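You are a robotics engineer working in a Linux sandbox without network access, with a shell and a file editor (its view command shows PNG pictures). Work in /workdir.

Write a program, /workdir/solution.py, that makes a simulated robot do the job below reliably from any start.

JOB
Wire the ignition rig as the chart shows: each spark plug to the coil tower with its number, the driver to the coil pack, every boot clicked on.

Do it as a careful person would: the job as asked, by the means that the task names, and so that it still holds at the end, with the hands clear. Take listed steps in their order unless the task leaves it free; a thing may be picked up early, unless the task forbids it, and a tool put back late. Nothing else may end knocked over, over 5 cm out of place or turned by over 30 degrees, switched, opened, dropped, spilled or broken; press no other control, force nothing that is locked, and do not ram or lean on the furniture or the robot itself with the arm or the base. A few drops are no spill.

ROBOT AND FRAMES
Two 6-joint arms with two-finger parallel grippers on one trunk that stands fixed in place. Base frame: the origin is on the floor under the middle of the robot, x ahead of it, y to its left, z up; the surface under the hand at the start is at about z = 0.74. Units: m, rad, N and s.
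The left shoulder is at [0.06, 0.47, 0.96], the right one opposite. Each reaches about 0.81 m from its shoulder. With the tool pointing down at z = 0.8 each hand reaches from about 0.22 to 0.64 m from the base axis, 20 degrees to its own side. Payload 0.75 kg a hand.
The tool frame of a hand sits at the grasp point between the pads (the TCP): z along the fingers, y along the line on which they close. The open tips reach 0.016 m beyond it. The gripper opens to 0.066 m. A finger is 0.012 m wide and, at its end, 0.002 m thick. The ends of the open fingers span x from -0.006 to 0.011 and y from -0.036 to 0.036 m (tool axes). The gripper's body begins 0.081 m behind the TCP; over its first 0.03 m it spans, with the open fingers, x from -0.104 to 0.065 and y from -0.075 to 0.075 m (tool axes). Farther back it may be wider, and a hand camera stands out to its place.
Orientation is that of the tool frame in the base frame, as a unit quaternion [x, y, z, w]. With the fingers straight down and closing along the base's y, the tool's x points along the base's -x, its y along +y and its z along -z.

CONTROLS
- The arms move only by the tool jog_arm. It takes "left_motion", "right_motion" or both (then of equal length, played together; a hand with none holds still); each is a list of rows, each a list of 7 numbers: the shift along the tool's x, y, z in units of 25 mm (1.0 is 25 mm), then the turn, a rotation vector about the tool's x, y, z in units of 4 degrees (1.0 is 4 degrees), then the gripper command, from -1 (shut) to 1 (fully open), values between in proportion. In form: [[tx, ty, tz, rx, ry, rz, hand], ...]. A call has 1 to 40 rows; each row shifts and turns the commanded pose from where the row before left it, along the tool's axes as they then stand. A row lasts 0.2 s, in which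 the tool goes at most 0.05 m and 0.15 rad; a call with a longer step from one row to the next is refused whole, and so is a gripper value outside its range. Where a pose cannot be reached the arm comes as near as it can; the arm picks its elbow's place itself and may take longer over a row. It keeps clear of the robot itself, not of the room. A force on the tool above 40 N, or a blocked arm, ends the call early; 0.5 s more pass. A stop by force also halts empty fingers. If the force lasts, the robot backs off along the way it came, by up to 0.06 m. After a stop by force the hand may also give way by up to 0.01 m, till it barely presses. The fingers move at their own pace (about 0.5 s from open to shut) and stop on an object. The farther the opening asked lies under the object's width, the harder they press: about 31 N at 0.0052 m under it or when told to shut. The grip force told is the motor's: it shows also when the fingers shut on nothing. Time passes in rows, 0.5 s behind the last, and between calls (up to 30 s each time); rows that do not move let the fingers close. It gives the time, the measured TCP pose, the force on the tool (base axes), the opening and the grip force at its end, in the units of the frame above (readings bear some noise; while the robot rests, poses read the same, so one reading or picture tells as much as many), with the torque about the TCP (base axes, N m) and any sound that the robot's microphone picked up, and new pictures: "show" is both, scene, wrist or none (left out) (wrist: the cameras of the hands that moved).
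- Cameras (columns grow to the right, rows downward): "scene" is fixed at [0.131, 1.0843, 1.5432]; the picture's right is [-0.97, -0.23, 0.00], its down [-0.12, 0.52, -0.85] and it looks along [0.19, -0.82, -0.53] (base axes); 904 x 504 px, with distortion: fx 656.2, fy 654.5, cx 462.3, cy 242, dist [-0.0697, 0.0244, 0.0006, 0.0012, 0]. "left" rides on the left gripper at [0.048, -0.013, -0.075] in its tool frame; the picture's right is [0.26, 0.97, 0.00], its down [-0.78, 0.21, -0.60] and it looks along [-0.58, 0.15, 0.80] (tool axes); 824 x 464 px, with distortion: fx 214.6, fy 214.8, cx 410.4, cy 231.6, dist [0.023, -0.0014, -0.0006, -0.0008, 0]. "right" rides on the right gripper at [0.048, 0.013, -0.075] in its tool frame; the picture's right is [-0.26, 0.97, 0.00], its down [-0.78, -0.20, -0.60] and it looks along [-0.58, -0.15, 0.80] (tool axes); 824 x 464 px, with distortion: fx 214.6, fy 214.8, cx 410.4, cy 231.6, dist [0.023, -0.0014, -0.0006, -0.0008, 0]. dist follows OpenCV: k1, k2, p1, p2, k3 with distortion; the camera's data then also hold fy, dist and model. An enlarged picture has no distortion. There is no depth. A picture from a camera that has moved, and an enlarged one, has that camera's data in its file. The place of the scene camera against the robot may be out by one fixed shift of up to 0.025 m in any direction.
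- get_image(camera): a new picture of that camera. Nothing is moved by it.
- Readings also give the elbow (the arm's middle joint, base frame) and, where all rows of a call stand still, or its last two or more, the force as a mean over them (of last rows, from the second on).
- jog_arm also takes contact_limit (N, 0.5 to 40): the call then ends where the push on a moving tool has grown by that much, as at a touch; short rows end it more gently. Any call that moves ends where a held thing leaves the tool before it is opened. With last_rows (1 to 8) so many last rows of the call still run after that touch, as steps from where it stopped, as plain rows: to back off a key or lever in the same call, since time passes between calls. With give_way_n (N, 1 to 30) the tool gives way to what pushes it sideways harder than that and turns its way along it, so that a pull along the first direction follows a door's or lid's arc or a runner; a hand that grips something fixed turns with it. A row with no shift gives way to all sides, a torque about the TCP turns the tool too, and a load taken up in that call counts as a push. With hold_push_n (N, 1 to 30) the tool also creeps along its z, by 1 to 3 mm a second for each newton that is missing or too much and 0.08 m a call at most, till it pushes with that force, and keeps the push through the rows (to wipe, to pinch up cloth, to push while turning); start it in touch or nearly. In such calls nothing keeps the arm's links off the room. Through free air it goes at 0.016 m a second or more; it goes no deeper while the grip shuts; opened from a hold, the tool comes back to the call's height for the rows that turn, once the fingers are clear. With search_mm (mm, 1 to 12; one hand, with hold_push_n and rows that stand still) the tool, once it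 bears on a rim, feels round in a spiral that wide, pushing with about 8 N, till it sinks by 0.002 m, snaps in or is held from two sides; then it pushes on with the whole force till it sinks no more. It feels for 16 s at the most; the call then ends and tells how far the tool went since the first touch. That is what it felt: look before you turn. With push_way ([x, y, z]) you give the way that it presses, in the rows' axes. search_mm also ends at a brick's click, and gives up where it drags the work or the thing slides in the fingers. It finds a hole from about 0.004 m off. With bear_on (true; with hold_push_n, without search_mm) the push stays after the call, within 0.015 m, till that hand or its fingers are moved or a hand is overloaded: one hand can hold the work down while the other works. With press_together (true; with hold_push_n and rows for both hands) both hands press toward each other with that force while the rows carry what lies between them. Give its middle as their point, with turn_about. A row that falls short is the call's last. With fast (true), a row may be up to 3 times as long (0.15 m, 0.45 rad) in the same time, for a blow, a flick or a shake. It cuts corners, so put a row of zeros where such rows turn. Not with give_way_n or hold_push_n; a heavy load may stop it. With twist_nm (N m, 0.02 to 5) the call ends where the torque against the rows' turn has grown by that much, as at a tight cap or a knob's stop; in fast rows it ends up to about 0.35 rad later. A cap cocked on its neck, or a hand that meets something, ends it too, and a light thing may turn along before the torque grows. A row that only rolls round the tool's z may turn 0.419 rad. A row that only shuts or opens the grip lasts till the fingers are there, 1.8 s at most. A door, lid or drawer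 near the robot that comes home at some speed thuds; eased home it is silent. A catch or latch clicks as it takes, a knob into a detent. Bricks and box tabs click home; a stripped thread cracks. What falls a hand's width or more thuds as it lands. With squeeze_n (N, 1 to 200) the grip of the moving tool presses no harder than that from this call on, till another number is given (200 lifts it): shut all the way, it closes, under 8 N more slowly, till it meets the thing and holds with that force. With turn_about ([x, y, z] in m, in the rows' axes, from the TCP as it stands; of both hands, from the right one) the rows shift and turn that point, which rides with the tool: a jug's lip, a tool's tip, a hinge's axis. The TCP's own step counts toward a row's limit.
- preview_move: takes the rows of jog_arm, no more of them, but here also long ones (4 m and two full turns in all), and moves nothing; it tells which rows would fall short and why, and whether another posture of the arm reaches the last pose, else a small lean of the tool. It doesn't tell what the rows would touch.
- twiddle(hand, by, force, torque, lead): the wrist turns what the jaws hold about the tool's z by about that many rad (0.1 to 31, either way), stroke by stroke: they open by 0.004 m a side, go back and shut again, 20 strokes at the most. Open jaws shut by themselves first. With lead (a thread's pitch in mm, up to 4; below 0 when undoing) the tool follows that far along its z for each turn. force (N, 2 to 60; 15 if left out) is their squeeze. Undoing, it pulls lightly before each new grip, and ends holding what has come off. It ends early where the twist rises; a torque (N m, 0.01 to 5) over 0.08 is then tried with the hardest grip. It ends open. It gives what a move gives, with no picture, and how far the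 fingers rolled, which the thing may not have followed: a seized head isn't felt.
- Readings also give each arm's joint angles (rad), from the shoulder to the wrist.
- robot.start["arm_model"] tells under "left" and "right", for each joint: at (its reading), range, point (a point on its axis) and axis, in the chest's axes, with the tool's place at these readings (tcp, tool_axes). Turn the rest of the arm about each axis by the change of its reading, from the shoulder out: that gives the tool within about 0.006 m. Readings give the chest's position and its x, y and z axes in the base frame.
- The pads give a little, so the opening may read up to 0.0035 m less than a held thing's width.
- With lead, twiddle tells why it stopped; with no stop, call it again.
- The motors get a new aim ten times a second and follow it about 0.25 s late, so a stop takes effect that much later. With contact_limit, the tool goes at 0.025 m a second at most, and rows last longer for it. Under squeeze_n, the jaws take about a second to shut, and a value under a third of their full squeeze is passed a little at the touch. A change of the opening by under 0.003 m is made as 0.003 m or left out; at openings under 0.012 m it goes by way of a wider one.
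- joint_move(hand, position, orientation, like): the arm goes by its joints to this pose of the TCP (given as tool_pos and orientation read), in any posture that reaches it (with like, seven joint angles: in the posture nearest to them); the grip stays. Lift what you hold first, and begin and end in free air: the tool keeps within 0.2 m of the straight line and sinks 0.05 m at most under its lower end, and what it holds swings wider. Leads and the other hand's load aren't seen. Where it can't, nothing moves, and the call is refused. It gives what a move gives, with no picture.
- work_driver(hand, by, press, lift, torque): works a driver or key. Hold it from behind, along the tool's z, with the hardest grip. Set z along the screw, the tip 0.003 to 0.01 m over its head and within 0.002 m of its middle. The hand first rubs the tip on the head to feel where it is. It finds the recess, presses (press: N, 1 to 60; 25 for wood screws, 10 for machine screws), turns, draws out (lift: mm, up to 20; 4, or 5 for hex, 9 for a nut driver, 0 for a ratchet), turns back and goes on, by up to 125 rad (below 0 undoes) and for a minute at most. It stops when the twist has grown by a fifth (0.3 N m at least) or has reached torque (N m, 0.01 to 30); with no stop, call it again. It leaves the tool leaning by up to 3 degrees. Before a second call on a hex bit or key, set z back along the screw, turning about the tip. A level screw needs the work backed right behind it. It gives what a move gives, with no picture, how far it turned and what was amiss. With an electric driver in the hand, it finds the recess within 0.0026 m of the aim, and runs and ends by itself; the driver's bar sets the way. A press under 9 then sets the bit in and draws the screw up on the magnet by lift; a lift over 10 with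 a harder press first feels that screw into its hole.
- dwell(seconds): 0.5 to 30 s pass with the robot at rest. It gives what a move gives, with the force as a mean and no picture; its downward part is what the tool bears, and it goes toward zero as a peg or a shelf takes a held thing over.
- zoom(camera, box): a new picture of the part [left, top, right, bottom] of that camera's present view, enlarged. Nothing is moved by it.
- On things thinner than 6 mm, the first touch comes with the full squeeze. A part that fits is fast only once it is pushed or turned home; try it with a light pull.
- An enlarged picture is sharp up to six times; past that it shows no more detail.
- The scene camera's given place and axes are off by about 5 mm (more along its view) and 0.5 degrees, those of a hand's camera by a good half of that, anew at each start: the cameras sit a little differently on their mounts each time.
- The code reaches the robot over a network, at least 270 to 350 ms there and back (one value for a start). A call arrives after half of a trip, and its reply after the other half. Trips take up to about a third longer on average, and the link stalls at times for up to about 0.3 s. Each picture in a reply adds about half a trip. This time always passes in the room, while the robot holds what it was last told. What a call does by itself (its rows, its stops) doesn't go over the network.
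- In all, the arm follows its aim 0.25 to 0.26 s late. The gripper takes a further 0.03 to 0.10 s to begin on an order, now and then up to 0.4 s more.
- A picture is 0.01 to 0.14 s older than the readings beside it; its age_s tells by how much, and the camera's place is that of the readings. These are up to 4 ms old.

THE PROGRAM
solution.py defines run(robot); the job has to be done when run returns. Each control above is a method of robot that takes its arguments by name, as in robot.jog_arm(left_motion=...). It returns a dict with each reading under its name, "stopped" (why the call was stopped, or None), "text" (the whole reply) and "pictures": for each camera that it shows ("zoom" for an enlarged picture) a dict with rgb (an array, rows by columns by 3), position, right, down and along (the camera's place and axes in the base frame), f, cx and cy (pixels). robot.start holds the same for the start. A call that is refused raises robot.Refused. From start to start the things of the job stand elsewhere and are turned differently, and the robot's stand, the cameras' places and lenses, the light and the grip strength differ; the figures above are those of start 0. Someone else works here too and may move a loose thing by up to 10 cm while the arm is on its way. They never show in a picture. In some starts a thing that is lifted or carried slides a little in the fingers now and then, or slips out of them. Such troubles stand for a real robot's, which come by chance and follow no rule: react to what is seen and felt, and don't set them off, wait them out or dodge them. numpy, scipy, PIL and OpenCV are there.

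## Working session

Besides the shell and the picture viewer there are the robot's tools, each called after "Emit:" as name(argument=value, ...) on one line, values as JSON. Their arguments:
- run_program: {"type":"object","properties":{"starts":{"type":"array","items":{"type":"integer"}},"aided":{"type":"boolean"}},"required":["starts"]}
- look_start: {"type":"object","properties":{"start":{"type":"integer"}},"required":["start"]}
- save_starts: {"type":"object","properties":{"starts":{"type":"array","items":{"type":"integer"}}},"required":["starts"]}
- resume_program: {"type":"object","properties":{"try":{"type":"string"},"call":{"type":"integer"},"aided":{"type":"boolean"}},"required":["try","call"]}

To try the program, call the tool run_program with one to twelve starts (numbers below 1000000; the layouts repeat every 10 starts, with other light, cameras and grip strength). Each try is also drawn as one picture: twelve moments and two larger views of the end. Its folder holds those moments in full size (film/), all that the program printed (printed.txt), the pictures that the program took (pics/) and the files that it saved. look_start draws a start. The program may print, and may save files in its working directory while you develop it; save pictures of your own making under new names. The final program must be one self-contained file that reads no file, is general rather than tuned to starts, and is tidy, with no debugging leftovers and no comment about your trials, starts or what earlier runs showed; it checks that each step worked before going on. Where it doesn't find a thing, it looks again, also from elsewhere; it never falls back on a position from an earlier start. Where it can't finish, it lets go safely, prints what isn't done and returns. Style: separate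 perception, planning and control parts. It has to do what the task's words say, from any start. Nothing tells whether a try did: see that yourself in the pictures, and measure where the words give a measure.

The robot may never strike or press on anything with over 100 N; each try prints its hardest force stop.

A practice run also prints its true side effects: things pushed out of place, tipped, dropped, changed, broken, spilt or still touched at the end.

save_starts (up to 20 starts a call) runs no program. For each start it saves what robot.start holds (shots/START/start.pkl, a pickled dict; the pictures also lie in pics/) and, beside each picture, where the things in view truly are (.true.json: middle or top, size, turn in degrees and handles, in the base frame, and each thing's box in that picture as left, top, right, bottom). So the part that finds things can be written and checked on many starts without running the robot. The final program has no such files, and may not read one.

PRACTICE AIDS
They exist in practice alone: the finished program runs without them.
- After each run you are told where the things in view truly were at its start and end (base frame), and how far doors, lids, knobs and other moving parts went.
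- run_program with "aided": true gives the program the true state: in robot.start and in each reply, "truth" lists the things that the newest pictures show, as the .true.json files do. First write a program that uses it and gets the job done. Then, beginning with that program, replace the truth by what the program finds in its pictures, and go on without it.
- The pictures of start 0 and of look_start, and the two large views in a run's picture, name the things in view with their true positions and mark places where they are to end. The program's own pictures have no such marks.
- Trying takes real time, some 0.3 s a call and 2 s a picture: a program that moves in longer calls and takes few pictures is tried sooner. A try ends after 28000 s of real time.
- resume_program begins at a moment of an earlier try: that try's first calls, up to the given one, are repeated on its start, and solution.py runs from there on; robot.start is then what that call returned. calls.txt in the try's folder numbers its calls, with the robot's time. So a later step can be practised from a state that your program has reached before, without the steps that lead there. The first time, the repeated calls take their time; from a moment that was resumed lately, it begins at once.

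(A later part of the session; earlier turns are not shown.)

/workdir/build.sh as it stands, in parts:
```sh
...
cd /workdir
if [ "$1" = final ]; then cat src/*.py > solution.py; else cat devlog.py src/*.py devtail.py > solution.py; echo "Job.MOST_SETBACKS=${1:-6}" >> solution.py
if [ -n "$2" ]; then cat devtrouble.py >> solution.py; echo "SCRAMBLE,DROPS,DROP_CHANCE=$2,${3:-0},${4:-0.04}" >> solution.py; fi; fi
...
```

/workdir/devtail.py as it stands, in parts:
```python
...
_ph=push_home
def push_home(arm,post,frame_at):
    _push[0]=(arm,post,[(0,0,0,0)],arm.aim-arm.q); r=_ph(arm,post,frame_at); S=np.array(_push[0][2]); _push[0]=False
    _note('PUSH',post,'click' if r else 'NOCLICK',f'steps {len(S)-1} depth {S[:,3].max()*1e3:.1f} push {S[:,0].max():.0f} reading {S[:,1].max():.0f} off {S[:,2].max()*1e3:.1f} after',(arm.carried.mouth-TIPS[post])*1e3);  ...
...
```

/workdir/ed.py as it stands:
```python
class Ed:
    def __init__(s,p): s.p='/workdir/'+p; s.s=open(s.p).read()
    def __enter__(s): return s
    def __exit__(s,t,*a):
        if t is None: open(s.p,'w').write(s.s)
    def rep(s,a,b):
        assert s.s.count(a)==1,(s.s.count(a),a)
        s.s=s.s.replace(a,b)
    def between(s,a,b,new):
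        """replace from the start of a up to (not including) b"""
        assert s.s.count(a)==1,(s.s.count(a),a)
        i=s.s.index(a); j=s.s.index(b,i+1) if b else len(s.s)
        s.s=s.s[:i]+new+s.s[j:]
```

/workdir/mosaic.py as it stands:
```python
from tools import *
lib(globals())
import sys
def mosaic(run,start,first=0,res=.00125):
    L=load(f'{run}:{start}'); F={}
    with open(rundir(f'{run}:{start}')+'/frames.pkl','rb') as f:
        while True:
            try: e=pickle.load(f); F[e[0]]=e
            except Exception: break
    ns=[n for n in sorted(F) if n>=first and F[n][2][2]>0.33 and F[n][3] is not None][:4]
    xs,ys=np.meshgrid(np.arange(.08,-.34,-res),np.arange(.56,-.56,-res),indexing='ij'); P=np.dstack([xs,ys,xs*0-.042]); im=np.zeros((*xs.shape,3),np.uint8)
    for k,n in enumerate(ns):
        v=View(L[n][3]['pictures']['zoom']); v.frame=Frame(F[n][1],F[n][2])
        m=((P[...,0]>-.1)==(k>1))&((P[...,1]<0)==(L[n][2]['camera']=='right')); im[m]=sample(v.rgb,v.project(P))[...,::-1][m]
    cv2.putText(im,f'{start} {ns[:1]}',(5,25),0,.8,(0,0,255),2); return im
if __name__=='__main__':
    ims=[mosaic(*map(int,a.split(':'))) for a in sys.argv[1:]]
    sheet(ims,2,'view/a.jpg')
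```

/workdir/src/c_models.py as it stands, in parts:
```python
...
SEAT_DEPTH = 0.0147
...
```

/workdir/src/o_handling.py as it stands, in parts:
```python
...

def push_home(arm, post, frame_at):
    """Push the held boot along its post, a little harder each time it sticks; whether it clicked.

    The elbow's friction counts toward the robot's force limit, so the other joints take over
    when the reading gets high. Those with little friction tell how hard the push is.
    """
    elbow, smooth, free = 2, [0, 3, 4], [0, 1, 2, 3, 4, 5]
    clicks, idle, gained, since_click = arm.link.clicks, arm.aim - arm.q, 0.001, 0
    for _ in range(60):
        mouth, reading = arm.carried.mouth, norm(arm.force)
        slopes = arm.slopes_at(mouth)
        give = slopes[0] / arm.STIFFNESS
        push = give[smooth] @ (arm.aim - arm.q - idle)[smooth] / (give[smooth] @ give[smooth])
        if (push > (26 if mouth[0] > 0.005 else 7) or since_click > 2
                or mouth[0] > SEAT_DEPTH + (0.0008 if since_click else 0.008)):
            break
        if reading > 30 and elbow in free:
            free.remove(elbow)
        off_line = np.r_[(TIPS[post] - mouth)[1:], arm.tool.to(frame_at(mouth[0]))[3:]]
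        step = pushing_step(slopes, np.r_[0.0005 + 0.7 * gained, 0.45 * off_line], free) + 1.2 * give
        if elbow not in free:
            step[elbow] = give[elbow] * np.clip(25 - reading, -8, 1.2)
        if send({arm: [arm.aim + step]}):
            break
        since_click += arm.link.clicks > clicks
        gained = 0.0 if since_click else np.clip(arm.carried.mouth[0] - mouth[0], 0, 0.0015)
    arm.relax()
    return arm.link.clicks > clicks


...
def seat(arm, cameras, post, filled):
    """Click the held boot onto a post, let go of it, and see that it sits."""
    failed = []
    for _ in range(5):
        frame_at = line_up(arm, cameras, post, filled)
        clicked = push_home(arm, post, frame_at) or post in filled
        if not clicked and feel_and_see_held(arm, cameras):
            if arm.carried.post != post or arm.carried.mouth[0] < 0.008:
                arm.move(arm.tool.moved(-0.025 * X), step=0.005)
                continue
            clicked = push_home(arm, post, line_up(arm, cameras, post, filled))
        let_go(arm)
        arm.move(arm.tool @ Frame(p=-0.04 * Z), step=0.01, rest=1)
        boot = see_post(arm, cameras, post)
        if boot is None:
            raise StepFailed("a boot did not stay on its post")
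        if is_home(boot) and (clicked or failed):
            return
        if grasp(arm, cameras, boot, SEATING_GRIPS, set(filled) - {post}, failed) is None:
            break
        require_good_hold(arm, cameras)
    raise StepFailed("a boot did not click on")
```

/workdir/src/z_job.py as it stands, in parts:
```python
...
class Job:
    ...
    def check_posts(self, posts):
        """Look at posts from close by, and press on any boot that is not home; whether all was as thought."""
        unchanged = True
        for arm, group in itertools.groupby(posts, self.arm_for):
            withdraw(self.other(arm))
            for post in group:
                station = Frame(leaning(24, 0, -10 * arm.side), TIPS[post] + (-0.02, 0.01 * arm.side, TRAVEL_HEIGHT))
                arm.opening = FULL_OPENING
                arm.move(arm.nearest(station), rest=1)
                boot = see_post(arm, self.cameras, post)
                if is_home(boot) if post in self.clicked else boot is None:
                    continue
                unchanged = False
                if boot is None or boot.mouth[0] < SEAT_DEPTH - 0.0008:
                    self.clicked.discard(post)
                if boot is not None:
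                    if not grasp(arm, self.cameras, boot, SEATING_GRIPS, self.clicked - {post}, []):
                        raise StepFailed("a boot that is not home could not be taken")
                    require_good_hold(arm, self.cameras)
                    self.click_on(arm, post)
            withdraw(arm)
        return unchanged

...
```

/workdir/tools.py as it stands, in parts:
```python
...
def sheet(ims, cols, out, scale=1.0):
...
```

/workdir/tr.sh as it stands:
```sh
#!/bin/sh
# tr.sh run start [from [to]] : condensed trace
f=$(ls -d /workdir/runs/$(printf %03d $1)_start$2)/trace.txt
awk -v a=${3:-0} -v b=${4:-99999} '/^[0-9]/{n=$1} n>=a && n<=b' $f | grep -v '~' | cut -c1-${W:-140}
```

```bash
cd /workdir && cat src/a_geometry.py src/b_kinematics.py src/c_models.py
```

```text
import contextlib
import functools
import itertools
from dataclasses import dataclass, replace

import cv2
import numpy as np
from scipy.optimize import linear_sum_assignment
from scipy.spatial import cKDTree
from scipy.spatial.transform import Rotation

# ======================================================================================
# Geometry
# ======================================================================================

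X, Y, Z = np.eye(3)


def unit(v):
    v = np.asarray(v, float)
    return v / np.maximum(np.linalg.norm(v, axis=-1, keepdims=True), 1e-12)


def norm(v):
    return np.linalg.norm(v, axis=-1)


def rot(vector):
    """Rotation matrix of a rotation vector."""
    return cv2.Rodrigues(np.asarray(vector, float))[0]


def rotvec(matrix):
    return Rotation.from_matrix(matrix).as_rotvec()


class Frame:
    """A rigid transform: rotation R and origin p."""

    def __init__(self, R=np.eye(3), p=(0.0, 0.0, 0.0)):
        self.R, self.p = np.array(R, float), np.array(p, float)

    def __matmul__(self, other):
        return Frame(self.R @ other.R, self.R @ other.p + self.p)

    def __call__(self, points):
        return np.asarray(points, float) @ self.R.T + self.p

    def inv(self):
        return Frame(self.R.T, -self.R.T @ self.p)

    def moved(self, shift=(0.0, 0.0, 0.0), turn=(0.0, 0.0, 0.0)):
        """Shifted, and turned about its own origin, both in the outer axes."""
        return Frame(rot(turn) @ self.R, self.p + shift)

    def to(self, other):
        """The shift and turn (six numbers) with which moved() gives the other frame."""
        return np.r_[other.p - self.p, rotvec(other.R @ self.R.T)]


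class View:
    """An undistorted picture with its pinhole data and the camera's frame."""

    def __init__(self, picture):
        self.rgb = np.ascontiguousarray(picture["rgb"])
        self.f, self.c = float(picture["f"]), np.array([picture["cx"], picture["cy"]], float)
        if picture.get("dist") is not None:
            lens = np.array([[self.f, 0, self.c[0]], [0, picture["fy"], self.c[1]], [0, 0, 1]])
            ideal = np.array([[self.f, 0, self.c[0]], [0, self.f, self.c[1]], [0, 0, 1]])
            self.rgb = cv2.undistort(self.rgb, lens, np.array(picture["dist"], float), None, ideal)
        axes = np.column_stack([picture[k] for k in ("right", "down", "along")])
        self.frame = Frame(Rotation.from_matrix(axes).as_matrix(), picture["position"])
        self.size = np.array(self.rgb.shape[1::-1])

    def pixels(self, local):
        """Pixels of points given in the camera's own frame."""
        return self.c + self.f * local[..., :2] / np.maximum(local[..., 2:], 1e-3)

    def project(self, points):
        return self.pixels(self.frame.inv()(points))

    def scale(self, points):
        """Pixels per metre at these points."""
        return self.f / np.maximum(self.frame.inv()(points)[..., 2], 1e-3)

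    def rays(self, pixels):
        flat = (np.asarray(pixels, float) - self.c) / self.f
        return unit(np.concatenate([flat, np.ones_like(flat[..., :1])], -1)) @ self.frame.R.T

    def on_level(self, pixels, z):
        rays = self.rays(pixels)
        return self.frame.p + rays * ((z - self.frame.p[2]) / np.minimum(rays[..., 2:], -1e-3))

    def inside(self, pixels, margin=0.0):
        return np.all((pixels >= margin) & (pixels <= self.size - 1 - margin), axis=-1)


class Kinematics:
    """One arm's six moving joints, from the robot's own arm model."""

    MOVING = [0, 1, 3, 4, 5, 6]

    def __init__(self, model, chest):
        take = lambda key: np.array(model[key], float)[self.MOVING]
        self.at, self.limits = take("at"), take("range")
        self.points, self.axes = chest(take("point")), unit(take("axis") @ chest.R.T)
        axes = Rotation.from_matrix(np.array(model["tool_axes"], float).T).as_matrix()
        self.tool = chest @ Frame(axes, model["tcp"])
        self.upright = self.chain(np.zeros(6))

    def chain(self, q):
        """The tool's frame and each joint's point and axis."""
        frame, points, axes = Frame(), [], []
        for point, axis, angle in zip(self.points, self.axes, q - self.at):
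            points.append(frame(point))
            axes.append(frame.R @ axis)
            turn = rot(axis * angle)
            frame = frame @ Frame(turn, point - turn @ point)
        return frame @ self.tool, np.array(points), np.array(axes)

    def forward(self, q):
        return self.chain(q)[0]

    def jacobian(self, q):
        tool, points, axes = self.chain(q)
        return tool, np.vstack([np.cross(axes, tool.p - points).T, axes.T])

    def inverse(self, goal, q):
        """Joint angles near q that put the tool at goal, or None."""
        for _ in range(40):
            tool, jacobian = self.jacobian(q)
            error = tool.to(goal)
            if norm(error) < 1e-6:
                return q
            step = np.linalg.solve(jacobian.T @ jacobian + 1e-6 * np.eye(6), jacobian.T @ error)
            q = q + step * min(1.0, 0.4 / np.abs(step).max())
        return None

    def usual_posture(self, goal):
        """Joint angles for a tool frame with the elbow up and the wrist bent down, or None."""
        tool, (_, shoulder, elbow, _, wrist, _), axes = self.upright
        upper, fore, out = elbow - shoulder, wrist - elbow, goal(tool.inv()(wrist)) - shoulder
        a, b, reach = norm(upper), norm(fore), norm(out)
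        if not 0.1 < reach < a + b:
            return None
        waist, slope = np.arctan2(out[1], out[0]), np.arctan2(norm(out[:2]), out[2])
        lift = slope - np.arccos((a * a + reach ** 2 - b * b) / (2 * a * reach)) - np.arctan2(upper[0], upper[2])
        bend = slope + np.arccos((b * b + reach ** 2 - a * a) / (2 * b * reach)) - np.arctan2(fore[0], fore[2])
        rest = (rot(Z * waist) @ rot(Y * bend)).T @ goal.R @ tool.R.T
        senses = np.sign(axes @ (Y + Z))
        return senses * [waist, lift, bend - lift, np.arctan2(rest[1, 2], rest[0, 2]),
                         np.arccos(np.clip(rest[2, 2], -1, 1)), np.arctan2(rest[2, 1], -rest[2, 0])]

    def is_easy(self, q):
        """Within the joints' ranges, and with neither elbow nor wrist near straight."""
        margin = np.minimum(q - self.limits[:, 0], self.limits[:, 1] - q).min()
        return margin > 0.04 and q[2] > 0.6 and q[4] > 0.2 and abs(q[3]) < 1.9


# ======================================================================================
# Shapes of the parts
# ======================================================================================
# The rig's frame has its origin at the tip of the leftmost coil tower, x along the posts
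# into the rig, y to the left and z up. A boot's frame has its origin in the middle of
# the mouth and x pointing out of it.

POST_Y = np.array([0.31, 0.24, 0.17, 0.10, 0.0, -0.042, -0.084, -0.126, -0.174, -0.30])
PLUGS, TOWERS, COIL_IN, DRIVER = (0, 1, 2, 3), (4, 5, 6, 7), 8, 9
TIPS, RIG_MIDDLE = np.outer(POST_Y, Y), 0.04
BRASS, BRASS_RADIUS = TIPS + 0.0015 * X, 0.003
STEM_LENGTH = 0.016
BENCH_Z, BENCH_FRONT = -0.050, -0.297
ENGINE_FACE, COIL_FACE, COIL_TOP = 0.0502, 0.0342, 0.038
SEAT_DEPTH = 0.0147
DRIVER_BOX = np.array([(0.034, -0.347, BENCH_Z), (0.125, -0.253, 0.040)])
RIG_BOXES = np.array([DRIVER_BOX,
                      [(0.0305, -0.38, BENCH_Z), (0.19, 0.39, -0.044)],    # base plate
                      [(COIL_FACE, -0.205, BENCH_Z), (0.12, 0.03, COIL_TOP)],
                      [(ENGINE_FACE, 0.055, BENCH_Z), (0.17, 0.355, 0.042)],
                      [(0.066, 0.065, 0.042), (0.15, 0.345, 0.065)],       # engine cover
                      [(0.19, -0.8, BENCH_Z), (0.5, 0.8, 0.6)]])           # chart and back wall
LIGHT, DARK, BLUE, YELLOW = range(4)


@dataclass(frozen=True)
class LeadKind:
    name: str
    channel: int
    wire_radius: float
    wire_length: float
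    profile: tuple  # a boot's (x, radius) at its tail, neck, shoulder and mouth

    @property
    def boot_radius(self):
        return self.profile[-1][1]

    @property
    def span(self):
        """From mouth to mouth when the lead lies straight."""
        return self.wire_length + 2 * BOOT_LENGTH


BOOT_LENGTH, BARREL_MIDDLE = 0.046, 0.0165
PLUG_LEAD = LeadKind("blue", BLUE, 0.0033, 0.50,
                     ((-0.0458, 0.0043), (-0.0406, 0.005), (-0.033, 0.00925), (0.0, 0.00925)))
DRIVER_LEAD = LeadKind("yellow", YELLOW, 0.0028, 0.28,
                       ((-0.046, 0.0035), (-0.041, 0.0042), (-0.033, 0.0113), (0.0, 0.0113)))
LEAD_KINDS = DRIVER_LEAD, PLUG_LEAD


def kind_for(post):
    return DRIVER_LEAD if post in (COIL_IN, DRIVER) else PLUG_LEAD


def label_centre(post):
    return TIPS[post] + ((ENGINE_FACE, 0, 0.0266) if post in PLUGS else (COIL_FACE, 0, 0.0228))


def top_label_centre(post):
    return TIPS[post] + (0.0528, 0, COIL_TOP)


def edge_rows(points, tangents, outward, channel):
    """Outline samples, a row each: point, tangent, way out of the bright side, channel."""
    points = np.atleast_2d(points)
    wide = lambda v: np.broadcast_to(v, points.shape)
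    return np.c_[points, wide(tangents), wide(outward), np.full(len(points), channel)]


def straight_edge(start, end, outward, channel, count):
    start, end = np.asarray(start, float), np.asarray(end, float)
    share = (np.arange(count)[:, None] + 0.5) / count
    return edge_rows(start + share * (end - start), unit(end - start), outward, channel)


def rectangle_edges(centre, half_a, half_b, along_a=5, along_b=5):
    sides = [(half_a, half_b, along_b), (-half_a, half_b, along_b),
             (half_b, half_a, along_a), (-half_b, half_a, along_a)]
    return np.vstack([straight_edge(centre + out - run, centre + out + run, unit(out), LIGHT, count)
                      for out, run, count in sides])


def flank_edges(start, end, eye, channel, count):
    """The two outline lines of a cone about x between two (x, radius) pairs."""
    slope = (end[1] - start[1]) / (end[0] - start[0])
    cosine = (start[1] + slope * (eye[0] - start[0])) / max(np.hypot(eye[1], eye[2]), 1e-9)
    if abs(cosine) > 0.98:
        return np.zeros((0, 10))
    rows = []
    for side in (1, -1):
        angle = np.arctan2(eye[2], eye[1]) + side * np.arccos(cosine)
        out = np.cos(angle) * Y + np.sin(angle) * Z
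        rows.append(straight_edge(start[0] * X + start[1] * out, end[0] * X + end[1] * out,
                                  unit(out - slope * X), channel, count))
    return np.vstack(rows)


def flat_rig_edges():
    rows = [rectangle_edges(label_centre(p), 0.010 * Y, 0.010 * Z) for p in PLUGS]
    rows += [rectangle_edges(label_centre(p), 0.0092 * Y, 0.0083 * Z) for p in TOWERS]
    rows += [rectangle_edges(top_label_centre(p), 0.0114 * X, 0.0112 * Y) for p in TOWERS]
    for post, y, z in ((COIL_IN, 0.0069, 0.0227), (DRIVER, 0.0062, 0.0243)):  # the letters I
        rows.append(rectangle_edges(TIPS[post] + (COIL_FACE, y, z), 0.0014 * Y, 0.0066 * Z, 1, 4))
    for post, y, z, out in ((COIL_IN, 0.0031, 0.0227, Y), (COIL_IN, -0.0083, 0.0227, -Y),
                            (DRIVER, 0.0349, 0.0243, Y), (DRIVER, 0.0212, 0.0243, Y),
                            (DRIVER, -0.0104, 0.0243, Y), (DRIVER, -0.0231, 0.0243, Y)):
        middle = TIPS[post] + (COIL_FACE, y, z)  # upright strokes of the other letters
        rows.append(straight_edge(middle - 0.006 * Z, middle + 0.006 * Z, out, LIGHT, 4))
    rows.append(straight_edge((0.0305, -0.37, BENCH_Z), (0.0305, 0.38, BENCH_Z), -X, DARK, 40))
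    return np.vstack(rows)


FLAT_RIG_EDGES = flat_rig_edges()


def rig_outline(eye):
    rows = [FLAT_RIG_EDGES]
    for posts, parts in ((PLUGS, ((0.007, 0.014, 0.005), (0.017, 0.035, 0.007))),
                         ((COIL_IN, DRIVER), ((0.007, 0.014, 0.007), (0.017, 0.033, 0.013)))):
        for post, (near, far, radius) in itertools.product(posts, parts):
            flanks = flank_edges((near, radius), (far, radius), eye - TIPS[post], LIGHT,
                                 round((far - near) / 0.003))
            flanks[:, :3] += TIPS[post]
            rows.append(flanks)
    return np.vstack(rows)


def boot_outline(kind, eye):
    """The silhouette of a boot, without what its own wire covers, and the rim of its tail."""
    profile = np.array(kind.profile)
    rows = [flank_edges(a, b, eye, kind.channel, round(norm(b - a) / 0.0016))
            for a, b in zip(profile[:-1], profile[1:])]
    angles = np.linspace(0, 2 * np.pi, 48, endpoint=False)
    out = np.outer(np.cos(angles), Y) + np.outer(np.sin(angles), Z)
    for (x, radius), way in ((profile[3], X), (profile[2], -X)):
        points, tangents = x * X + radius * out, np.cross(X, out)
        normals = unit(np.cross(tangents, points - eye))
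        normals *= np.sign(np.sum(normals * (out + way), axis=1))[:, None]
        rows.append(edge_rows(points, tangents, normals, kind.channel)[normals @ way > 0])
    rows = np.vstack(rows)
    beside = rows[:, :3] + 0.0002 * rows[:, 6:9]
    ray = beside[:, None] + unit(beside - eye)[:, None] * np.linspace(-0.04, 0.04, 41)[:, None]
    radius = np.interp(ray[..., 0], profile[:, 0], profile[:, 1], left=kind.wire_radius, right=0.0)
    rim = edge_rows(profile[0, 0] * X + profile[0, 1] * out, np.cross(X, out), -out, kind.channel)
    to_eye = unit(eye - rim[:, :3])
    return np.vstack([rows[~(norm(ray[..., 1:]) < radius).any(axis=1)],
                      rim[(np.sum(to_eye * out, axis=1) > 0.2) & (to_eye[:, 0] < -0.3)][::2]])
```

```bash
cd /workdir && cat src/d_fitting.py src/e_calibration.py src/n_looking.py
```

```text
# ======================================================================================
# Perception: fitting known shapes to a picture
# ======================================================================================


def sample(image, pixels):
    """Bilinear values of an image at pixels of any shape."""
    flat = np.asarray(pixels, np.float32).reshape(-1, 2)
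    grid = np.zeros((-(-len(flat) // 1024) * 1024 + 1024, 2), np.float32)
    grid[:len(flat)] = flat
    values = cv2.remap(image, grid.reshape(-1, 1024, 2), None, cv2.INTER_LINEAR)
    return values.reshape(-1, *image.shape[2:])[:len(flat)].reshape(np.shape(pixels)[:-1] + image.shape[2:])


class Colours:
    """The colour channels of a view in which the parts stand out."""

    def __init__(self, view):
        self.view = view
        self.r, self.g, self.b = cv2.split(cv2.GaussianBlur(view.rgb.astype(np.float32), (0, 0), 0.9))
        self.light = (self.r + self.g + self.b) / 3
        self.gradients = {}

    def gradient(self, channel):
        if channel not in self.gradients:
            plane = {LIGHT: self.light, DARK: -self.light, BLUE: np.maximum(self.b - self.r, 0),
                     YELLOW: np.maximum(np.minimum(self.r, self.g) - self.b, 0)}[channel]
            self.gradients[channel] = np.dstack([cv2.Scharr(plane, cv2.CV_32F, 1, 0),
                                                 cv2.Scharr(plane, cv2.CV_32F, 0, 1)]) / 32
        return self.gradients[channel]

    def mask(self, channel):
        r, g, b = self.r, self.g, self.b
        if channel == BLUE:
            return (b - r > 0.36 * b + 6) & (b - g > 0.2 * b + 2)
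        return (g - b > 0.38 * g + 6) & (g > 0.68 * r) & (r > 0.8 * g)

    def brass_spots(self):
        """Middles and radii of the small round brass-coloured spots."""
        mask = ((self.r - self.b > 0.45 * self.r + 5) & (self.g > 0.5 * self.r)
                & (self.g < 1.05 * self.r) & (self.r > 28))
        mask = cv2.morphologyEx(mask.astype(np.uint8), cv2.MORPH_CLOSE, np.ones((3, 3)))
        spots = []
        for contour in cv2.findContours(mask, cv2.RETR_EXTERNAL, cv2.CHAIN_APPROX_SIMPLE)[0]:
            hull = cv2.convexHull(contour)
            moments, radius = cv2.moments(hull), cv2.minEnclosingCircle(hull)[1]
            if moments["m00"] > max(6.0, 0.55 * np.pi * radius ** 2):
                spots.append([moments["m10"] / moments["m00"], moments["m01"] / moments["m00"],
                              np.sqrt(moments["m00"] / np.pi) + 0.4])
        spots = np.array(spots).reshape(-1, 3)
        return spots[self.view.inside(spots[:, :2], spots[:, 2:] + 1)]

    def edge_offsets(self, pixels, normals, channels, reach):
        """How far along each normal the matching edge lies; nan where there is none."""
        span = int(np.ceil(reach.max())) + 1
        steps = np.arange(-span, span + 1.0)
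        lines = pixels[:, None] + normals[:, None] * steps[:, None]
        fall, across = np.zeros((2, *lines.shape[:2]))
        for channel in np.unique(channels):
            chosen = channels == channel
            side = normals[chosen, None] @ [[0, 1], [-1, 0]]
            slope = sum(sample(self.gradient(channel), lines[chosen] + k * side) for k in (-1.5, 0, 1.5)) / 3
            fall[chosen] = -np.sum(slope * normals[chosen, None], axis=2)
            across[chosen] = np.abs(np.sum(slope * side, axis=2))
        peak = (fall >= np.roll(fall, 1, 1)) & (fall > np.roll(fall, -1, 1)) & (across < 0.45 * fall)
        peak &= (fall > 1.5 + 0.025 * sample(self.light, lines)) & (np.abs(steps) <= reach[:, None])
        peak &= self.view.inside(lines, 3)
        merit = peak * np.sqrt(np.abs(fall)) * np.exp(-0.7 * (steps / reach[:, None]) ** 2)
        row, best = np.arange(len(pixels)), merit.argmax(axis=1).clip(1, len(steps) - 2)
        before, at, after = (fall[row, best + k] for k in (-1, 0, 1))
        fine = 0.5 * (before - after) / np.minimum(before - 2 * at + after, -1e-6)
        return np.where(merit.max(axis=1) > 0, steps[best] + fine, np.nan)


@dataclass
class Fit:
    x: np.ndarray            # the fitted numbers
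    information: np.ndarray  # what the picture alone says about them
    pull: np.ndarray         # information @ x of the picture alone
    outline: np.ndarray      # the outline samples in view
    matched: np.ndarray      # which of them lie on an edge
    spots: int               # how many point marks agree
    surprise: float          # squared distance from the expected, in sigmas


def pixel_slopes(view, placing, x, points):
    """Pixels of model points and their derivatives by the fitted numbers."""
    pixels = view.pixels(placing(x)(points))
    moved = [view.pixels(placing(x + 1e-5 * step)(points)) for step in np.eye(len(x))]
    return pixels, (np.stack(moved, axis=-1) - pixels[..., None]) / 1e-5


def fit_shape(colours, placing, outline_of, x, spread, reaches, marks=None):
    """Fit a shape's outline to the picture's edges.

    placing(x) is the shape's frame in the camera's, with x expected at zero within the
    covariance spread. Edges are sought within each of the reaches (metres) in turn.
    marks are model points with the pixels at which they were seen.
    """
    view, prior = colours.view, np.linalg.inv(spread)
    mark_points, mark_pixels = marks if marks is not None else (np.zeros((0, 3)), np.zeros((0, 2)))
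    for reach in reaches:
        place = placing(x)
        outline = outline_of(place)
        local = place(outline[:, :3])
        outline = outline[view.inside(view.pixels(local), 3) & (local[:, 2] > 0.02)]
        if len(outline) < 6:
            return None
        points = outline[:, :3]
        pixels, scale = view.pixels(place(points)), view.f / place(points)[:, 2]
        normals = unit(view.pixels(place(points + 1e-4 * outline[:, 3:6])) - pixels) @ [[0, 1], [-1, 0]]
        outward = view.pixels(place(points + 1e-4 * outline[:, 6:9])) - pixels
        normals *= np.where(np.sum(normals * outward, axis=1) < 0, -1, 1)[:, None]
        window = np.maximum(reach * scale, 2.5)
        offsets = colours.edge_offsets(pixels, normals, outline[:, 9].astype(int), window)
        found = np.isfinite(offsets)
        targets = pixels + normals * np.nan_to_num(offsets)[:, None]
        noise = np.hypot(0.6, 0.00015 * scale)
        mark_noise = np.hypot(0.5, 0.0002 * view.f / place(mark_points)[:, 2])
        for softness in (1.0, 0.6, 0.35, 0.25):
            now, slopes = pixel_slopes(view, placing, x, np.vstack([points, mark_points]))
            miss = np.sum((targets - now[:len(points)]) * normals, axis=1)
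            mark_miss = mark_pixels - now[len(points):]
            weight = found / (1 + (miss / np.maximum(softness * window, noise)) ** 2) ** 2 / noise ** 2
            mark_weight = 1 / (1 + (norm(mark_miss) / (12 * softness * mark_noise)) ** 2) / mark_noise ** 2
            rows = np.vstack([np.einsum("ni,nij->nj", normals, slopes[:len(points)]),
                              slopes[len(points):].reshape(-1, len(x))])
            weighted = rows.T * np.r_[weight, np.repeat(mark_weight, 2)]
            information = weighted @ rows
            pull = weighted @ np.r_[miss, mark_miss.ravel()] + information @ x
            x = np.linalg.solve(information + prior, pull)
    return Fit(x, information, pull, outline, found & (np.abs(miss) < 1.6 * noise),
               int(np.sum(norm(mark_miss) < 4 * mark_noise)), float(x @ prior @ x))


def pair_brass_tips(colours, placing, spread):
    """The likeliest ways to pair brass spots with posts, each with its fitted numbers."""
    view, spots, zero = colours.view, colours.brass_spots(), np.zeros(len(spread))
    expected, slopes = pixel_slopes(view, placing, zero, BRASS)
    depth = placing(zero)(BRASS)[:, 2]
    radius = BRASS_RADIUS * view.f / np.maximum(depth, 0.02)
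    fitting = (np.abs(np.log(spots[:, 2] / (radius[:, None] + 0.3))) < 0.4) & (depth[:, None] > 0.03)
    noise = np.eye(2) * (1.5 + 0.35 * radius[:, None, None]) ** 2

    def grow(first):
        x, cover, pairs, merit, free = zero, spread, [], 0.0, fitting.copy()
        while free.any():
            miss = spots[:, :2] - (expected + slopes @ x)[:, None]
            inverse = np.linalg.inv(slopes @ cover @ slopes.transpose(0, 2, 1) + noise)
            cost = np.where(free, np.einsum("psi,pij,psj->ps", miss, inverse, miss), np.inf)
            post, spot = np.unravel_index(cost.argmin(), cost.shape) if pairs else first
            if cost[post, spot] > 14:
                break
            gain = cover @ slopes[post].T @ inverse[post]
            x, cover = x + gain @ miss[post, spot], cover - gain @ slopes[post] @ cover
            pairs.append((int(post), int(spot)))
            merit += 14 - cost[post, spot]
            free[post], free[:, spot] = False, False
        return tuple(sorted(pairs)), (merit, x)

    def settle(pairs):
        points, pixels = BRASS[[p for p, _ in pairs]], spots[[s for _, s in pairs], :2]
        x, prior = ways[pairs][1], np.linalg.inv(spread)
        for _ in range(4):
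            now, rows = pixel_slopes(view, placing, x, points)
            rows = rows.reshape(-1, len(x))
            x = x + np.linalg.solve(rows.T @ rows + prior, rows.T @ (pixels - now).ravel() - prior @ x)
        return x, (points, pixels)

    ways = dict(grow(first) for first in zip(*np.nonzero(fitting)))
    best = sorted((pairs for pairs in ways if pairs), key=lambda pairs: -ways[pairs][0])
    return [settle(pairs) for pairs in best[:5]]


def fit_rig(colours, placing, spread):
    """Find the rig near where placing expects it; None unless the picture bears it out."""
    outline_of = lambda place: rig_outline(place.inv().p)
    starts = pair_brass_tips(colours, placing, spread) + [(np.zeros(len(spread)), None)]
    fits = [fit_shape(colours, placing, outline_of, x, spread, (0.005, 0.003, 0.0015, 0.0007), marks)
            for x, marks in starts]
    merit = lambda fit: fit.matched.sum() + 6 * fit.spots - fit.surprise
    best = max((fit for fit in fits if fit), key=merit, default=None)
    return best if best and merit(best) >= 20 else None


# ======================================================================================
# Perception: where the rig, the hands and the cameras truly are
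# ======================================================================================

HANDS = ("left", "right")
SIDE = {"left": 1, "right": -1}


def read_tool(reply, hand):
    return Frame(Rotation.from_quat(reply[hand + "_orientation"]).as_matrix(), reply[hand + "_tool_pos"])


def carried(lever):
    """How a shift and turn about one point moves a frame that lies at lever from it."""
    return np.block([[np.eye(3), np.cross(lever, np.eye(3))], [np.zeros((3, 3)), np.eye(3)]])


class Calibration:
    """Learns the rig's place and the errors of joints and cameras from sightings of the rig."""

    ARM_SIGMA = ([0.002] * 3 + [0.003] * 3                  # seat of the shoulder
                 + [0.025] * 3 + [0.08] * 3                 # zero of each joint
                 + [0.015] * 2                              # sag of shoulder and elbow
                 + [0.0025] * 3 + [0.005] * 3)              # seat of the hand camera
    PARTS = {"rig": slice(0, 4), "scene": slice(4, 10), "left": slice(10, 30), "right": slice(30, 50)}
    SIGMA = np.array([0.04, 0.04, 0.012, 0.12] + [0.016] * 3 + [0.009] * 3 + ARM_SIGMA * 2)
    LEFT_OVER = np.diag([0.0005] * 3 + [0.003] * 3) ** 2

    def __init__(self, start):
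        chest = Frame(np.array(start["chest axes"], float).T, start["chest position"])
        self.kinematics = {h: Kinematics(start["arm_model"][h], chest) for h in HANDS}
        self.mounts = {h: self.kinematics[h].tool.inv() @ View(start["pictures"][h]).frame for h in HANDS}
        self.scene = View(start["pictures"]["scene"]).frame
        self.begin(Frame())

    def begin(self, rough_rig):
        self.rough_rig, self.sightings = rough_rig, []
        self.values, self.cover = np.zeros(len(self.SIGMA)), np.diag(self.SIGMA ** 2)

    @property
    def rig(self):
        return self.rough_rig.moved(self.values[:3], Z * self.values[3])

    def mount(self, hand):
        errors = self.values[self.PARTS[hand]]
        return self.mounts[hand].moved(errors[14:17], errors[17:20])

    def _seat(self, hand):
        errors, shoulder = self.values[self.PARTS[hand]], Frame(p=self.kinematics[hand].points[1])
        return shoulder.moved(errors[:3], errors[3:6]) @ shoulder.inv()

    @staticmethod
    def _sag(q):
        """Rough shares of the arm's weight on shoulder and elbow, as columns by joint."""
        sag = np.zeros((6, 2))
        sag[1, 0], sag[2, 1] = np.sin(q[1]) - 0.6, np.sin(q[1] + q[2]) - 0.9
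        return sag

    def true_joints(self, hand, q):
        errors = self.values[self.PARTS[hand]]
        return q + errors[6:12] + self._sag(q) @ errors[12:14]

    def tool(self, hand, q):
        """The tool's true frame, in the rig's, at these joint readings."""
        return self.rig.inv() @ self._seat(hand) @ self.kinematics[hand].forward(self.true_joints(hand, q))

    def joints(self, hand, tool):
        """The joint readings at which the tool truly has this frame, or None."""
        goal, kinematics = self._seat(hand).inv() @ self.rig @ tool, self.kinematics[hand]
        rough = kinematics.usual_posture(goal)
        true = None if rough is None else kinematics.inverse(goal, rough)
        if true is None:
            return None
        q = 2 * true - self.true_joints(hand, true)
        return q + true - self.true_joints(hand, q)

    def camera(self, name, q):
        """A camera's true frame in the rig's."""
        if name == "scene":
            errors = self.values[self.PARTS[name]]
            return self.rig.inv() @ self.scene.moved(errors[:3], errors[3:])
        return self.tool(name, q) @ self.mount(name)

    def _slopes(self, name, q):
        rig = self.rig
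        eye = rig(self.camera(name, q).p)
        slopes = np.zeros((6, len(self.values)))
        slopes[:, :4] = -carried(eye - rig.p)[:, [0, 1, 2, 5]]
        if name == "scene":
            slopes[:, self.PARTS[name]] = np.eye(6)
        else:
            tool, jacobian = self.kinematics[name].jacobian(self.true_joints(name, q))
            joints = carried(eye - tool.p) @ jacobian
            slopes[:, self.PARTS[name]] = np.hstack([carried(eye - self.kinematics[name].points[1]), joints,
                                                     joints @ self._sag(q), np.kron(np.eye(2), tool.R)])
        return np.kron(np.eye(2), rig.R.T) @ slopes

    def sight(self, name, q, colours):
        """Fit the rig in a picture and learn from it; gives the camera's frame or None."""
        expected, slopes = self.camera(name, q), self._slopes(name, q)
        spread = slopes @ self.cover @ slopes.T + 4 * self.LEFT_OVER
        fit = fit_rig(colours, lambda x: expected.moved(x[:3], x[3:]).inv(), spread)
        if fit is None or fit.surprise > 40:
            return None
        seen = expected.moved(fit.x[:3], fit.x[3:])
        if fit.matched.sum() >= 60 and fit.spots >= 1:
            weight = np.linalg.inv(np.linalg.inv(fit.information / 9 + np.eye(6)) + self.LEFT_OVER)
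            self.sightings.append((name, q, seen, weight))
            self._solve()
        return seen

    def _solve(self):
        for _ in range(3):
            normal, pull = np.diag(self.SIGMA ** -2.0), -self.values / self.SIGMA ** 2
            for name, q, seen, weight in self.sightings:
                slopes, miss = self._slopes(name, q), self.camera(name, q).to(seen)
                normal, pull = normal + slopes.T @ weight @ slopes, pull + slopes.T @ weight @ miss
            self.cover = np.linalg.inv(normal)
            self.values = self.values + self.cover @ pull

    def sightings_by(self, name):
        return sum(sighting[0] == name for sighting in self.sightings)


def rough_rig_frame(view, bench_z):
    """The rig's frame as the red engine cover shows it, or None."""
    colours = Colours(view)
    red = (colours.r > 1.8 * colours.g + 8) & (colours.r > 1.8 * colours.b + 8)
    red = cv2.morphologyEx(red.astype(np.uint8), cv2.MORPH_CLOSE, np.ones((7, 7)))
    count, labels = cv2.connectedComponents(red)
    for label in np.argsort(-np.bincount(labels.ravel())[1:])[:5] + 1:
        pixels = np.argwhere(labels == label)[:, ::-1]
        points = view.on_level(pixels, bench_z + 0.108)[:, :2]
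        corners = cv2.boxPoints(cv2.minAreaRect((points * 1000).astype(np.float32))) / 1000
        short, long = sorted((corners[1] - corners[0], corners[2] - corners[1]), key=norm)
        if 0.22 < norm(long) < 0.33 and 0.04 < norm(short) < 0.12:
            left = np.r_[unit(long) * np.sign(long[1]), 0]
            cover = Frame(np.column_stack([np.cross(left, Z), left, Z]), [*corners.mean(axis=0), bench_z])
            return cover @ Frame(p=(-0.108, -0.205, -BENCH_Z))
    return None


# ======================================================================================
# Control: looking round
# ======================================================================================

START_BENCH_Z = 0.74


def find_rig(link, calibration, arms, cameras):
    """Find the rig roughly, with the scene camera or else with a hand's."""
    for x, y, z in ((0.34, 0.58, 0.92), (0.36, 0.25, 1.12), (0.30, 0.45, 1.05), (0.42, 0.15, 1.05)):
        calibration.begin(Frame())
        move_together({arm: [Frame(DOWN, (0.36, 0.35 * arm.side, 1.02)), Frame(DOWN, (x, y * arm.side, z))]
                       for arm in arms.values()})
        for name in ("scene", "left"):
            rough = rough_rig_frame(View(link.call("get_image", camera=name)["pictures"][name]), START_BENCH_Z)
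            if rough is not None:
                calibration.begin(rough)
                if cameras.sight_rig(name, TIPS, 0.06) is not None:
                    return
    raise StepFailed("the rig was not found")


def sight_from(arm, cameras, station, points):
    """Sight the rig from a station; how far the hand proves to be out, or None if that failed."""
    try:
        arm.move(arm.nearest(station), rest=1)
    except StepFailed:
        return None
    view = cameras.sight_rig(arm.hand, points)
    error, arm.trim = norm(arm.trim[:3]), np.zeros(6)
    return None if view is None else error


def calibrate(arm, cameras):
    """Sight the rig from several sides till the hand is where it is reckoned to be."""
    side, middle = arm.side, 0.01 + 0.12 * arm.side
    stations = [((-0.07, 0.0, 0.22), (0, 0, 0)), ((-0.06, -0.06, 0.12), (30, 0, -20)),
                ((-0.06, 0.12, 0.12), (20, -35, 0)), ((-0.03, 0.06, 0.14), (0, 70, 0)),
                ((-0.05, 0.10, 0.09), (28, 0, 0))]
    arm.move(resting(side, 0.22))
    for turn, ((x, y, z), (pitch, yaw, roll)) in enumerate(stations * 3):
        place = np.array([x, middle + y * side, z]) + turn // len(stations) * np.array([-0.01, 0.03 * side, 0.02])
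        span = (place[2] + 0.04) * Y
        error = sight_from(arm, cameras, Frame(leaning(pitch, yaw * side, roll * side), place),
                           place[1] * Y + [span, -span, (0.05, 0, 0.04), (0.03, 0, BENCH_Z)])
        if error is not None and error < 0.002 and arm.calibration.sightings_by(arm.hand) >= len(stations):
            return arm.move(resting(side))
    raise StepFailed(f"the {arm.hand} hand's camera did not make out the rig")


def read_numbers(arms, cameras):
    """Which tower belongs to which plug."""
    for height, aside in ((0.07, 0.02), (0.10, 0.05), (0.06, -0.02), (0.08, 0.0)):
        if cameras.labels.tower_of_plug():
            break
        if len(cameras.labels.missing()) < 2:
            cameras.labels = Labels()
        for arm, posts in ((arms["left"], PLUGS), (arms["right"], TOWERS)):
            for post in posts:
                if post in cameras.labels.missing():
                    place = TIPS[post] + (-0.03, aside * arm.side, height)
                    sight_from(arm, cameras, Frame(leaning(25, 0, -10 * arm.side), place), around_post(post))
            arm.move(resting(arm.side))
    if not cameras.labels.tower_of_plug():
        raise StepFailed("the numbers on the rig were not read")
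    return cameras.labels.tower_of_plug()


def survey(arms, cameras, shift=0.0):
    """All boots that these arms see from above, each on its side of the bench."""
    to_rig, boots, points = cameras.calibration.rig.inv(), [], {kind: [] for kind in LEAD_KINDS}
    for arm in arms:
        arm.opening, arm.trim = FULL_OPENING, np.zeros(6)
    for pitch, x, strip in ((-3, 0.315, (0.16, 0.47)), (10, 0.385, (0.33, 0.66))):
        move_together({arm: [to_rig @ Frame(leaning(pitch, -15 * arm.side), (x, (0.27 + shift) * arm.side, 1.15))]
                       for arm in arms}, 0.04, rest=1)
        for arm in arms:
            corners = [(x, y * arm.side, START_BENCH_Z) for x in strip for y in (-0.05, 0.58)]
            colours = Colours(cameras.look(arm.hand, to_rig(corners)))
            for kind in points:
                boots += [placed_from_afar(boot, colours.view.frame.p) for boot in find_boots(colours, kind)]
                seen = lead_points(colours, kind)
                points[kind].append(seen[arm.side * (seen[:, 1] - to_rig.p[1]) > 0])
    return Bench(distinct(boots), {kind: np.vstack(points[kind]) for kind in points})
```

```bash
cd /workdir && for a in "70 900 985" "71 1005 1110"; do echo "== $a"; W=150 ./tr.sh 18 $a | grep -v '^          <' | grep -vE "sight_rig|seating_roll|see_post (left|right)|look_at|grasp ->" | sed -E 's/ +/ /g' | cut -c1-110; done; grep -a -A1 -E "see_post right 6" runs/018_start70/trace.txt >/dev/null; grep -a "see_post ->" runs/018_start70/trace.txt | sed -E 's/ +/ /g' | grep -E " -8[0-9]\." ; grep -a "see_post ->" runs/018_start71/trace.txt | sed -E 's/ +/ /g' | grep -E " -4[0-9]\."
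```

```text
== 70 900 985
903 PUSH 6 NOCLICK steps 22 depth 19.8 push 26 reading 32 off 1.2 after [19.6 0.2 -0.5]
904 feel_and_see_held -> True <b [-11.5 -0.4 15.7] [-49 0 29] 0.70> w=0.0166
921 PUSH 6 NOCLICK steps 16 depth 22.9 push 21 reading 31 off 0.9 after [22.7 0.2 -0.6]
926 see_post -> <b [ 15.1 -83.9 0.9] [57 0 -1] 0.98>
926 grasp right <b [ 15.1 -83.9 0.9] [57 0 -1] 0.98> .. []
926 choose_grip -> [G(30,0,0.0,16,0) 0.1333]
934 feel_and_see_held -> True <b [-15.1 -0.2 18.2] [-50 1 28] 0.70> w=0.0166
947 send -> STOP [15.8 0.6 -0. ] [ 0.4 -0. ] [-5.3 -4.4 4.4] [0. 0. 0. 0. 0. 0.] -0.5 stopped in row 1 (right 
948 PUSH 6 NOCLICK steps 13 depth 16.2 push 15 reading 30 off 0.9 after [15.7 0.4 0.2]
949 feel_and_see_held -> True <b [-14.6 -0.5 17.6] [-50 0 29] 0.67> w=0.0166
970 PUSH 6 NOCLICK steps 20 depth 22.8 push 24 reading 31 off 0.8 after [22.5 0.4 0.2]
975 see_post -> <b [ 15. -83.7 0.9] [57 0 -1] 0.98>
980 see_post -> <b [ 13.4 -126.8 1.5] [57 -9 -3] 0.96>
980 grasp right <b [ 13.4 -126.8 1.5] [57 -9 -3] 0.96> .. []
980 choose_grip -> [G(30,0,0.0,16,0) 0.2332]
== 71 1005 1110
1008 see_post -> <b [ 15.1 310.2 0.9] [57 1 1] 0.99>
1011 see_post -> <b [ 15.3 240.5 1.1] [57 2 0] 0.99>
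1014 see_post -> <b [ 15.5 170.2 1.1] [57 0 -1] 1.00>
1017 see_post -> <b [14.9 99.9 1.1] [57 -3 1] 0.99>
1022 see_post -> <b [14.6 0. 1.5] [57 0 3] 1.00>
1025 see_post -> <b [ 13. -42.5 1.1] [57 -4 0] 0.99>
1025 grasp right <b [ 13. -42.5 1.1] [57 -4 0] 0.99> .. []
1025 choose_grip -> [G(30,8,0.0,16,0) 0.6215]
1033 feel_and_see_held -> True <b [-14.1 -1. 18. ] [-50 -2 28] 0.77> w=0.0175
1033 seat right 5
1045 send -> STOP [18.3 -0.6 -0.8] [0.2 0.2] [ -9.3 -11.6 -1.6] [0. 0. 0. 0. 0. 0.] -1.8 stopped in row 1 (rig
1046 PUSH 5 NOCLICK steps 12 depth 18.8 push 12 reading 32 off 1.6 after [18.5 -0.5 -0.8]
1047 feel_and_see_held -> True <b [-11.5 -0.7 15. ] [-51 -1 27] 0.74> w=0.0168
1060 send -> STOP [19.8 -0.2 -0.5] [0.1 0.4] [4.7 9.5 4.5] [0. 0. 0. 0. 0. 0.] -0.3 stopped in row 1 (right ha
1061 PUSH 5 NOCLICK steps 13 depth 20.0 push 15 reading 35 off 0.8 after [19.8 -0.2 -0.4]
1066 see_post -> <b [ 15.2 -41.9 0.7] [57 -1 0] 0.99>
1066 grasp right <b [ 15.2 -41.9 0.7] [57 -1 0] 0.99> .. []
1066 choose_grip -> [G(30,8,0.0,16,0) 0.6715]
1074 feel_and_see_held -> True <b [-14.9 -0.3 17.8] [-50 0 28] 0.73> w=0.017
1083 send -> STOP [15.2 0.2 -0.7] [0.1 0.1] [ -7.7 -11.9 -0.6] [0. 0. 0. 0. 0. 0.] -1.3 stopped in row 1 (righ
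1084 PUSH 5 NOCLICK steps 9 depth 15.5 push 11 reading 32 off 0.9 after [15.1 0. -0.7]
1085 feel_and_see_held -> True <b [-15.2 -0.4 17. ] [-50 0 28] 0.69> w=0.0168
1108 PUSH 5 NOCLICK steps 22 depth 28.2 push 25 reading 39 off 0.9 after [27.8 -0.2 0.9]
376 see_post -> <b [ 14.9 -83.8 1.3] [57 0 0] 0.99>
872 see_post -> <b [ 13.5 -84.2 1.3] [57 -1 -6] 0.99>
926 see_post -> <b [ 15.1 -83.9 0.9] [57 0 -1] 0.98>
975 see_post -> <b [ 15. -83.7 0.9] [57 0 -1] 0.98>
1129 see_post -> <b [ 14.8 -84.1 1.7] [57 0 -1] 0.99>
343 see_post -> <b [ 15.6 -42.1 0.6] [57 1 0] 0.98>
1025 see_post -> <b [ 13. -42.5 1.1] [57 -4 0] 0.99>
1066 see_post -> <b [ 15.2 -41.9 0.7] [57 -1 0] 0.99>
1113 see_post -> <b [ 15.4 -42. 0.6] [57 -1 1] 1.00>
1155 see_post -> <b [ 15.1 -42.2 1.2] [57 0 0] 1.00>
```

```bash
cd /workdir
python - <<'E'
from ed import Ed
with Ed('src/o_handling.py') as e:
    e.rep('def push_home(arm, post, frame_at):','def push_home(arm, post, frame_at, latched=False):')
    e.rep("""    when the reading gets high. Those with little friction tell how hard the push is.
""","""    when the reading gets high. Those with little friction tell how hard the push is.
    A boot that is latched already is only eased back to its full depth.
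""")
    e.rep('(0.0008 if since_click else 0.008)','(0.0008 if since_click or latched else 0.008)')
    e.rep('clicked = push_home(arm, post, frame_at) or post in filled','clicked = push_home(arm, post, frame_at, latched=post in filled and not failed) or post in filled')
with Ed('src/z_job.py') as e:
    e.rep('if boot is None or boot.mouth[0] < SEAT_DEPTH - 0.0008:','if boot is None or boot.mouth[0] < LATCH_DEPTH:')
with Ed('src/c_models.py') as e:
    e.rep('SEAT_DEPTH = 0.0147\n','LATCH_DEPTH, SEAT_DEPTH = 0.0125, 0.0147\n')
with Ed('devtail.py') as e:
    e.rep('def push_home(arm,post,frame_at):','def push_home(arm,post,frame_at,latched=False):')
    e.rep('r=_ph(arm,post,frame_at);','r=_ph(arm,post,frame_at,latched);')
E
python - <<'E'
import sys; sys.argv=['x']
from mosaic import *
ims=[cv2.resize(mosaic(16,s),None,fx=.8,fy=.8,interpolation=cv2.INTER_AREA) for s in range(50,60)]
sheet(ims,2,'view/a.jpg')
E
```

```text
(no output)
```

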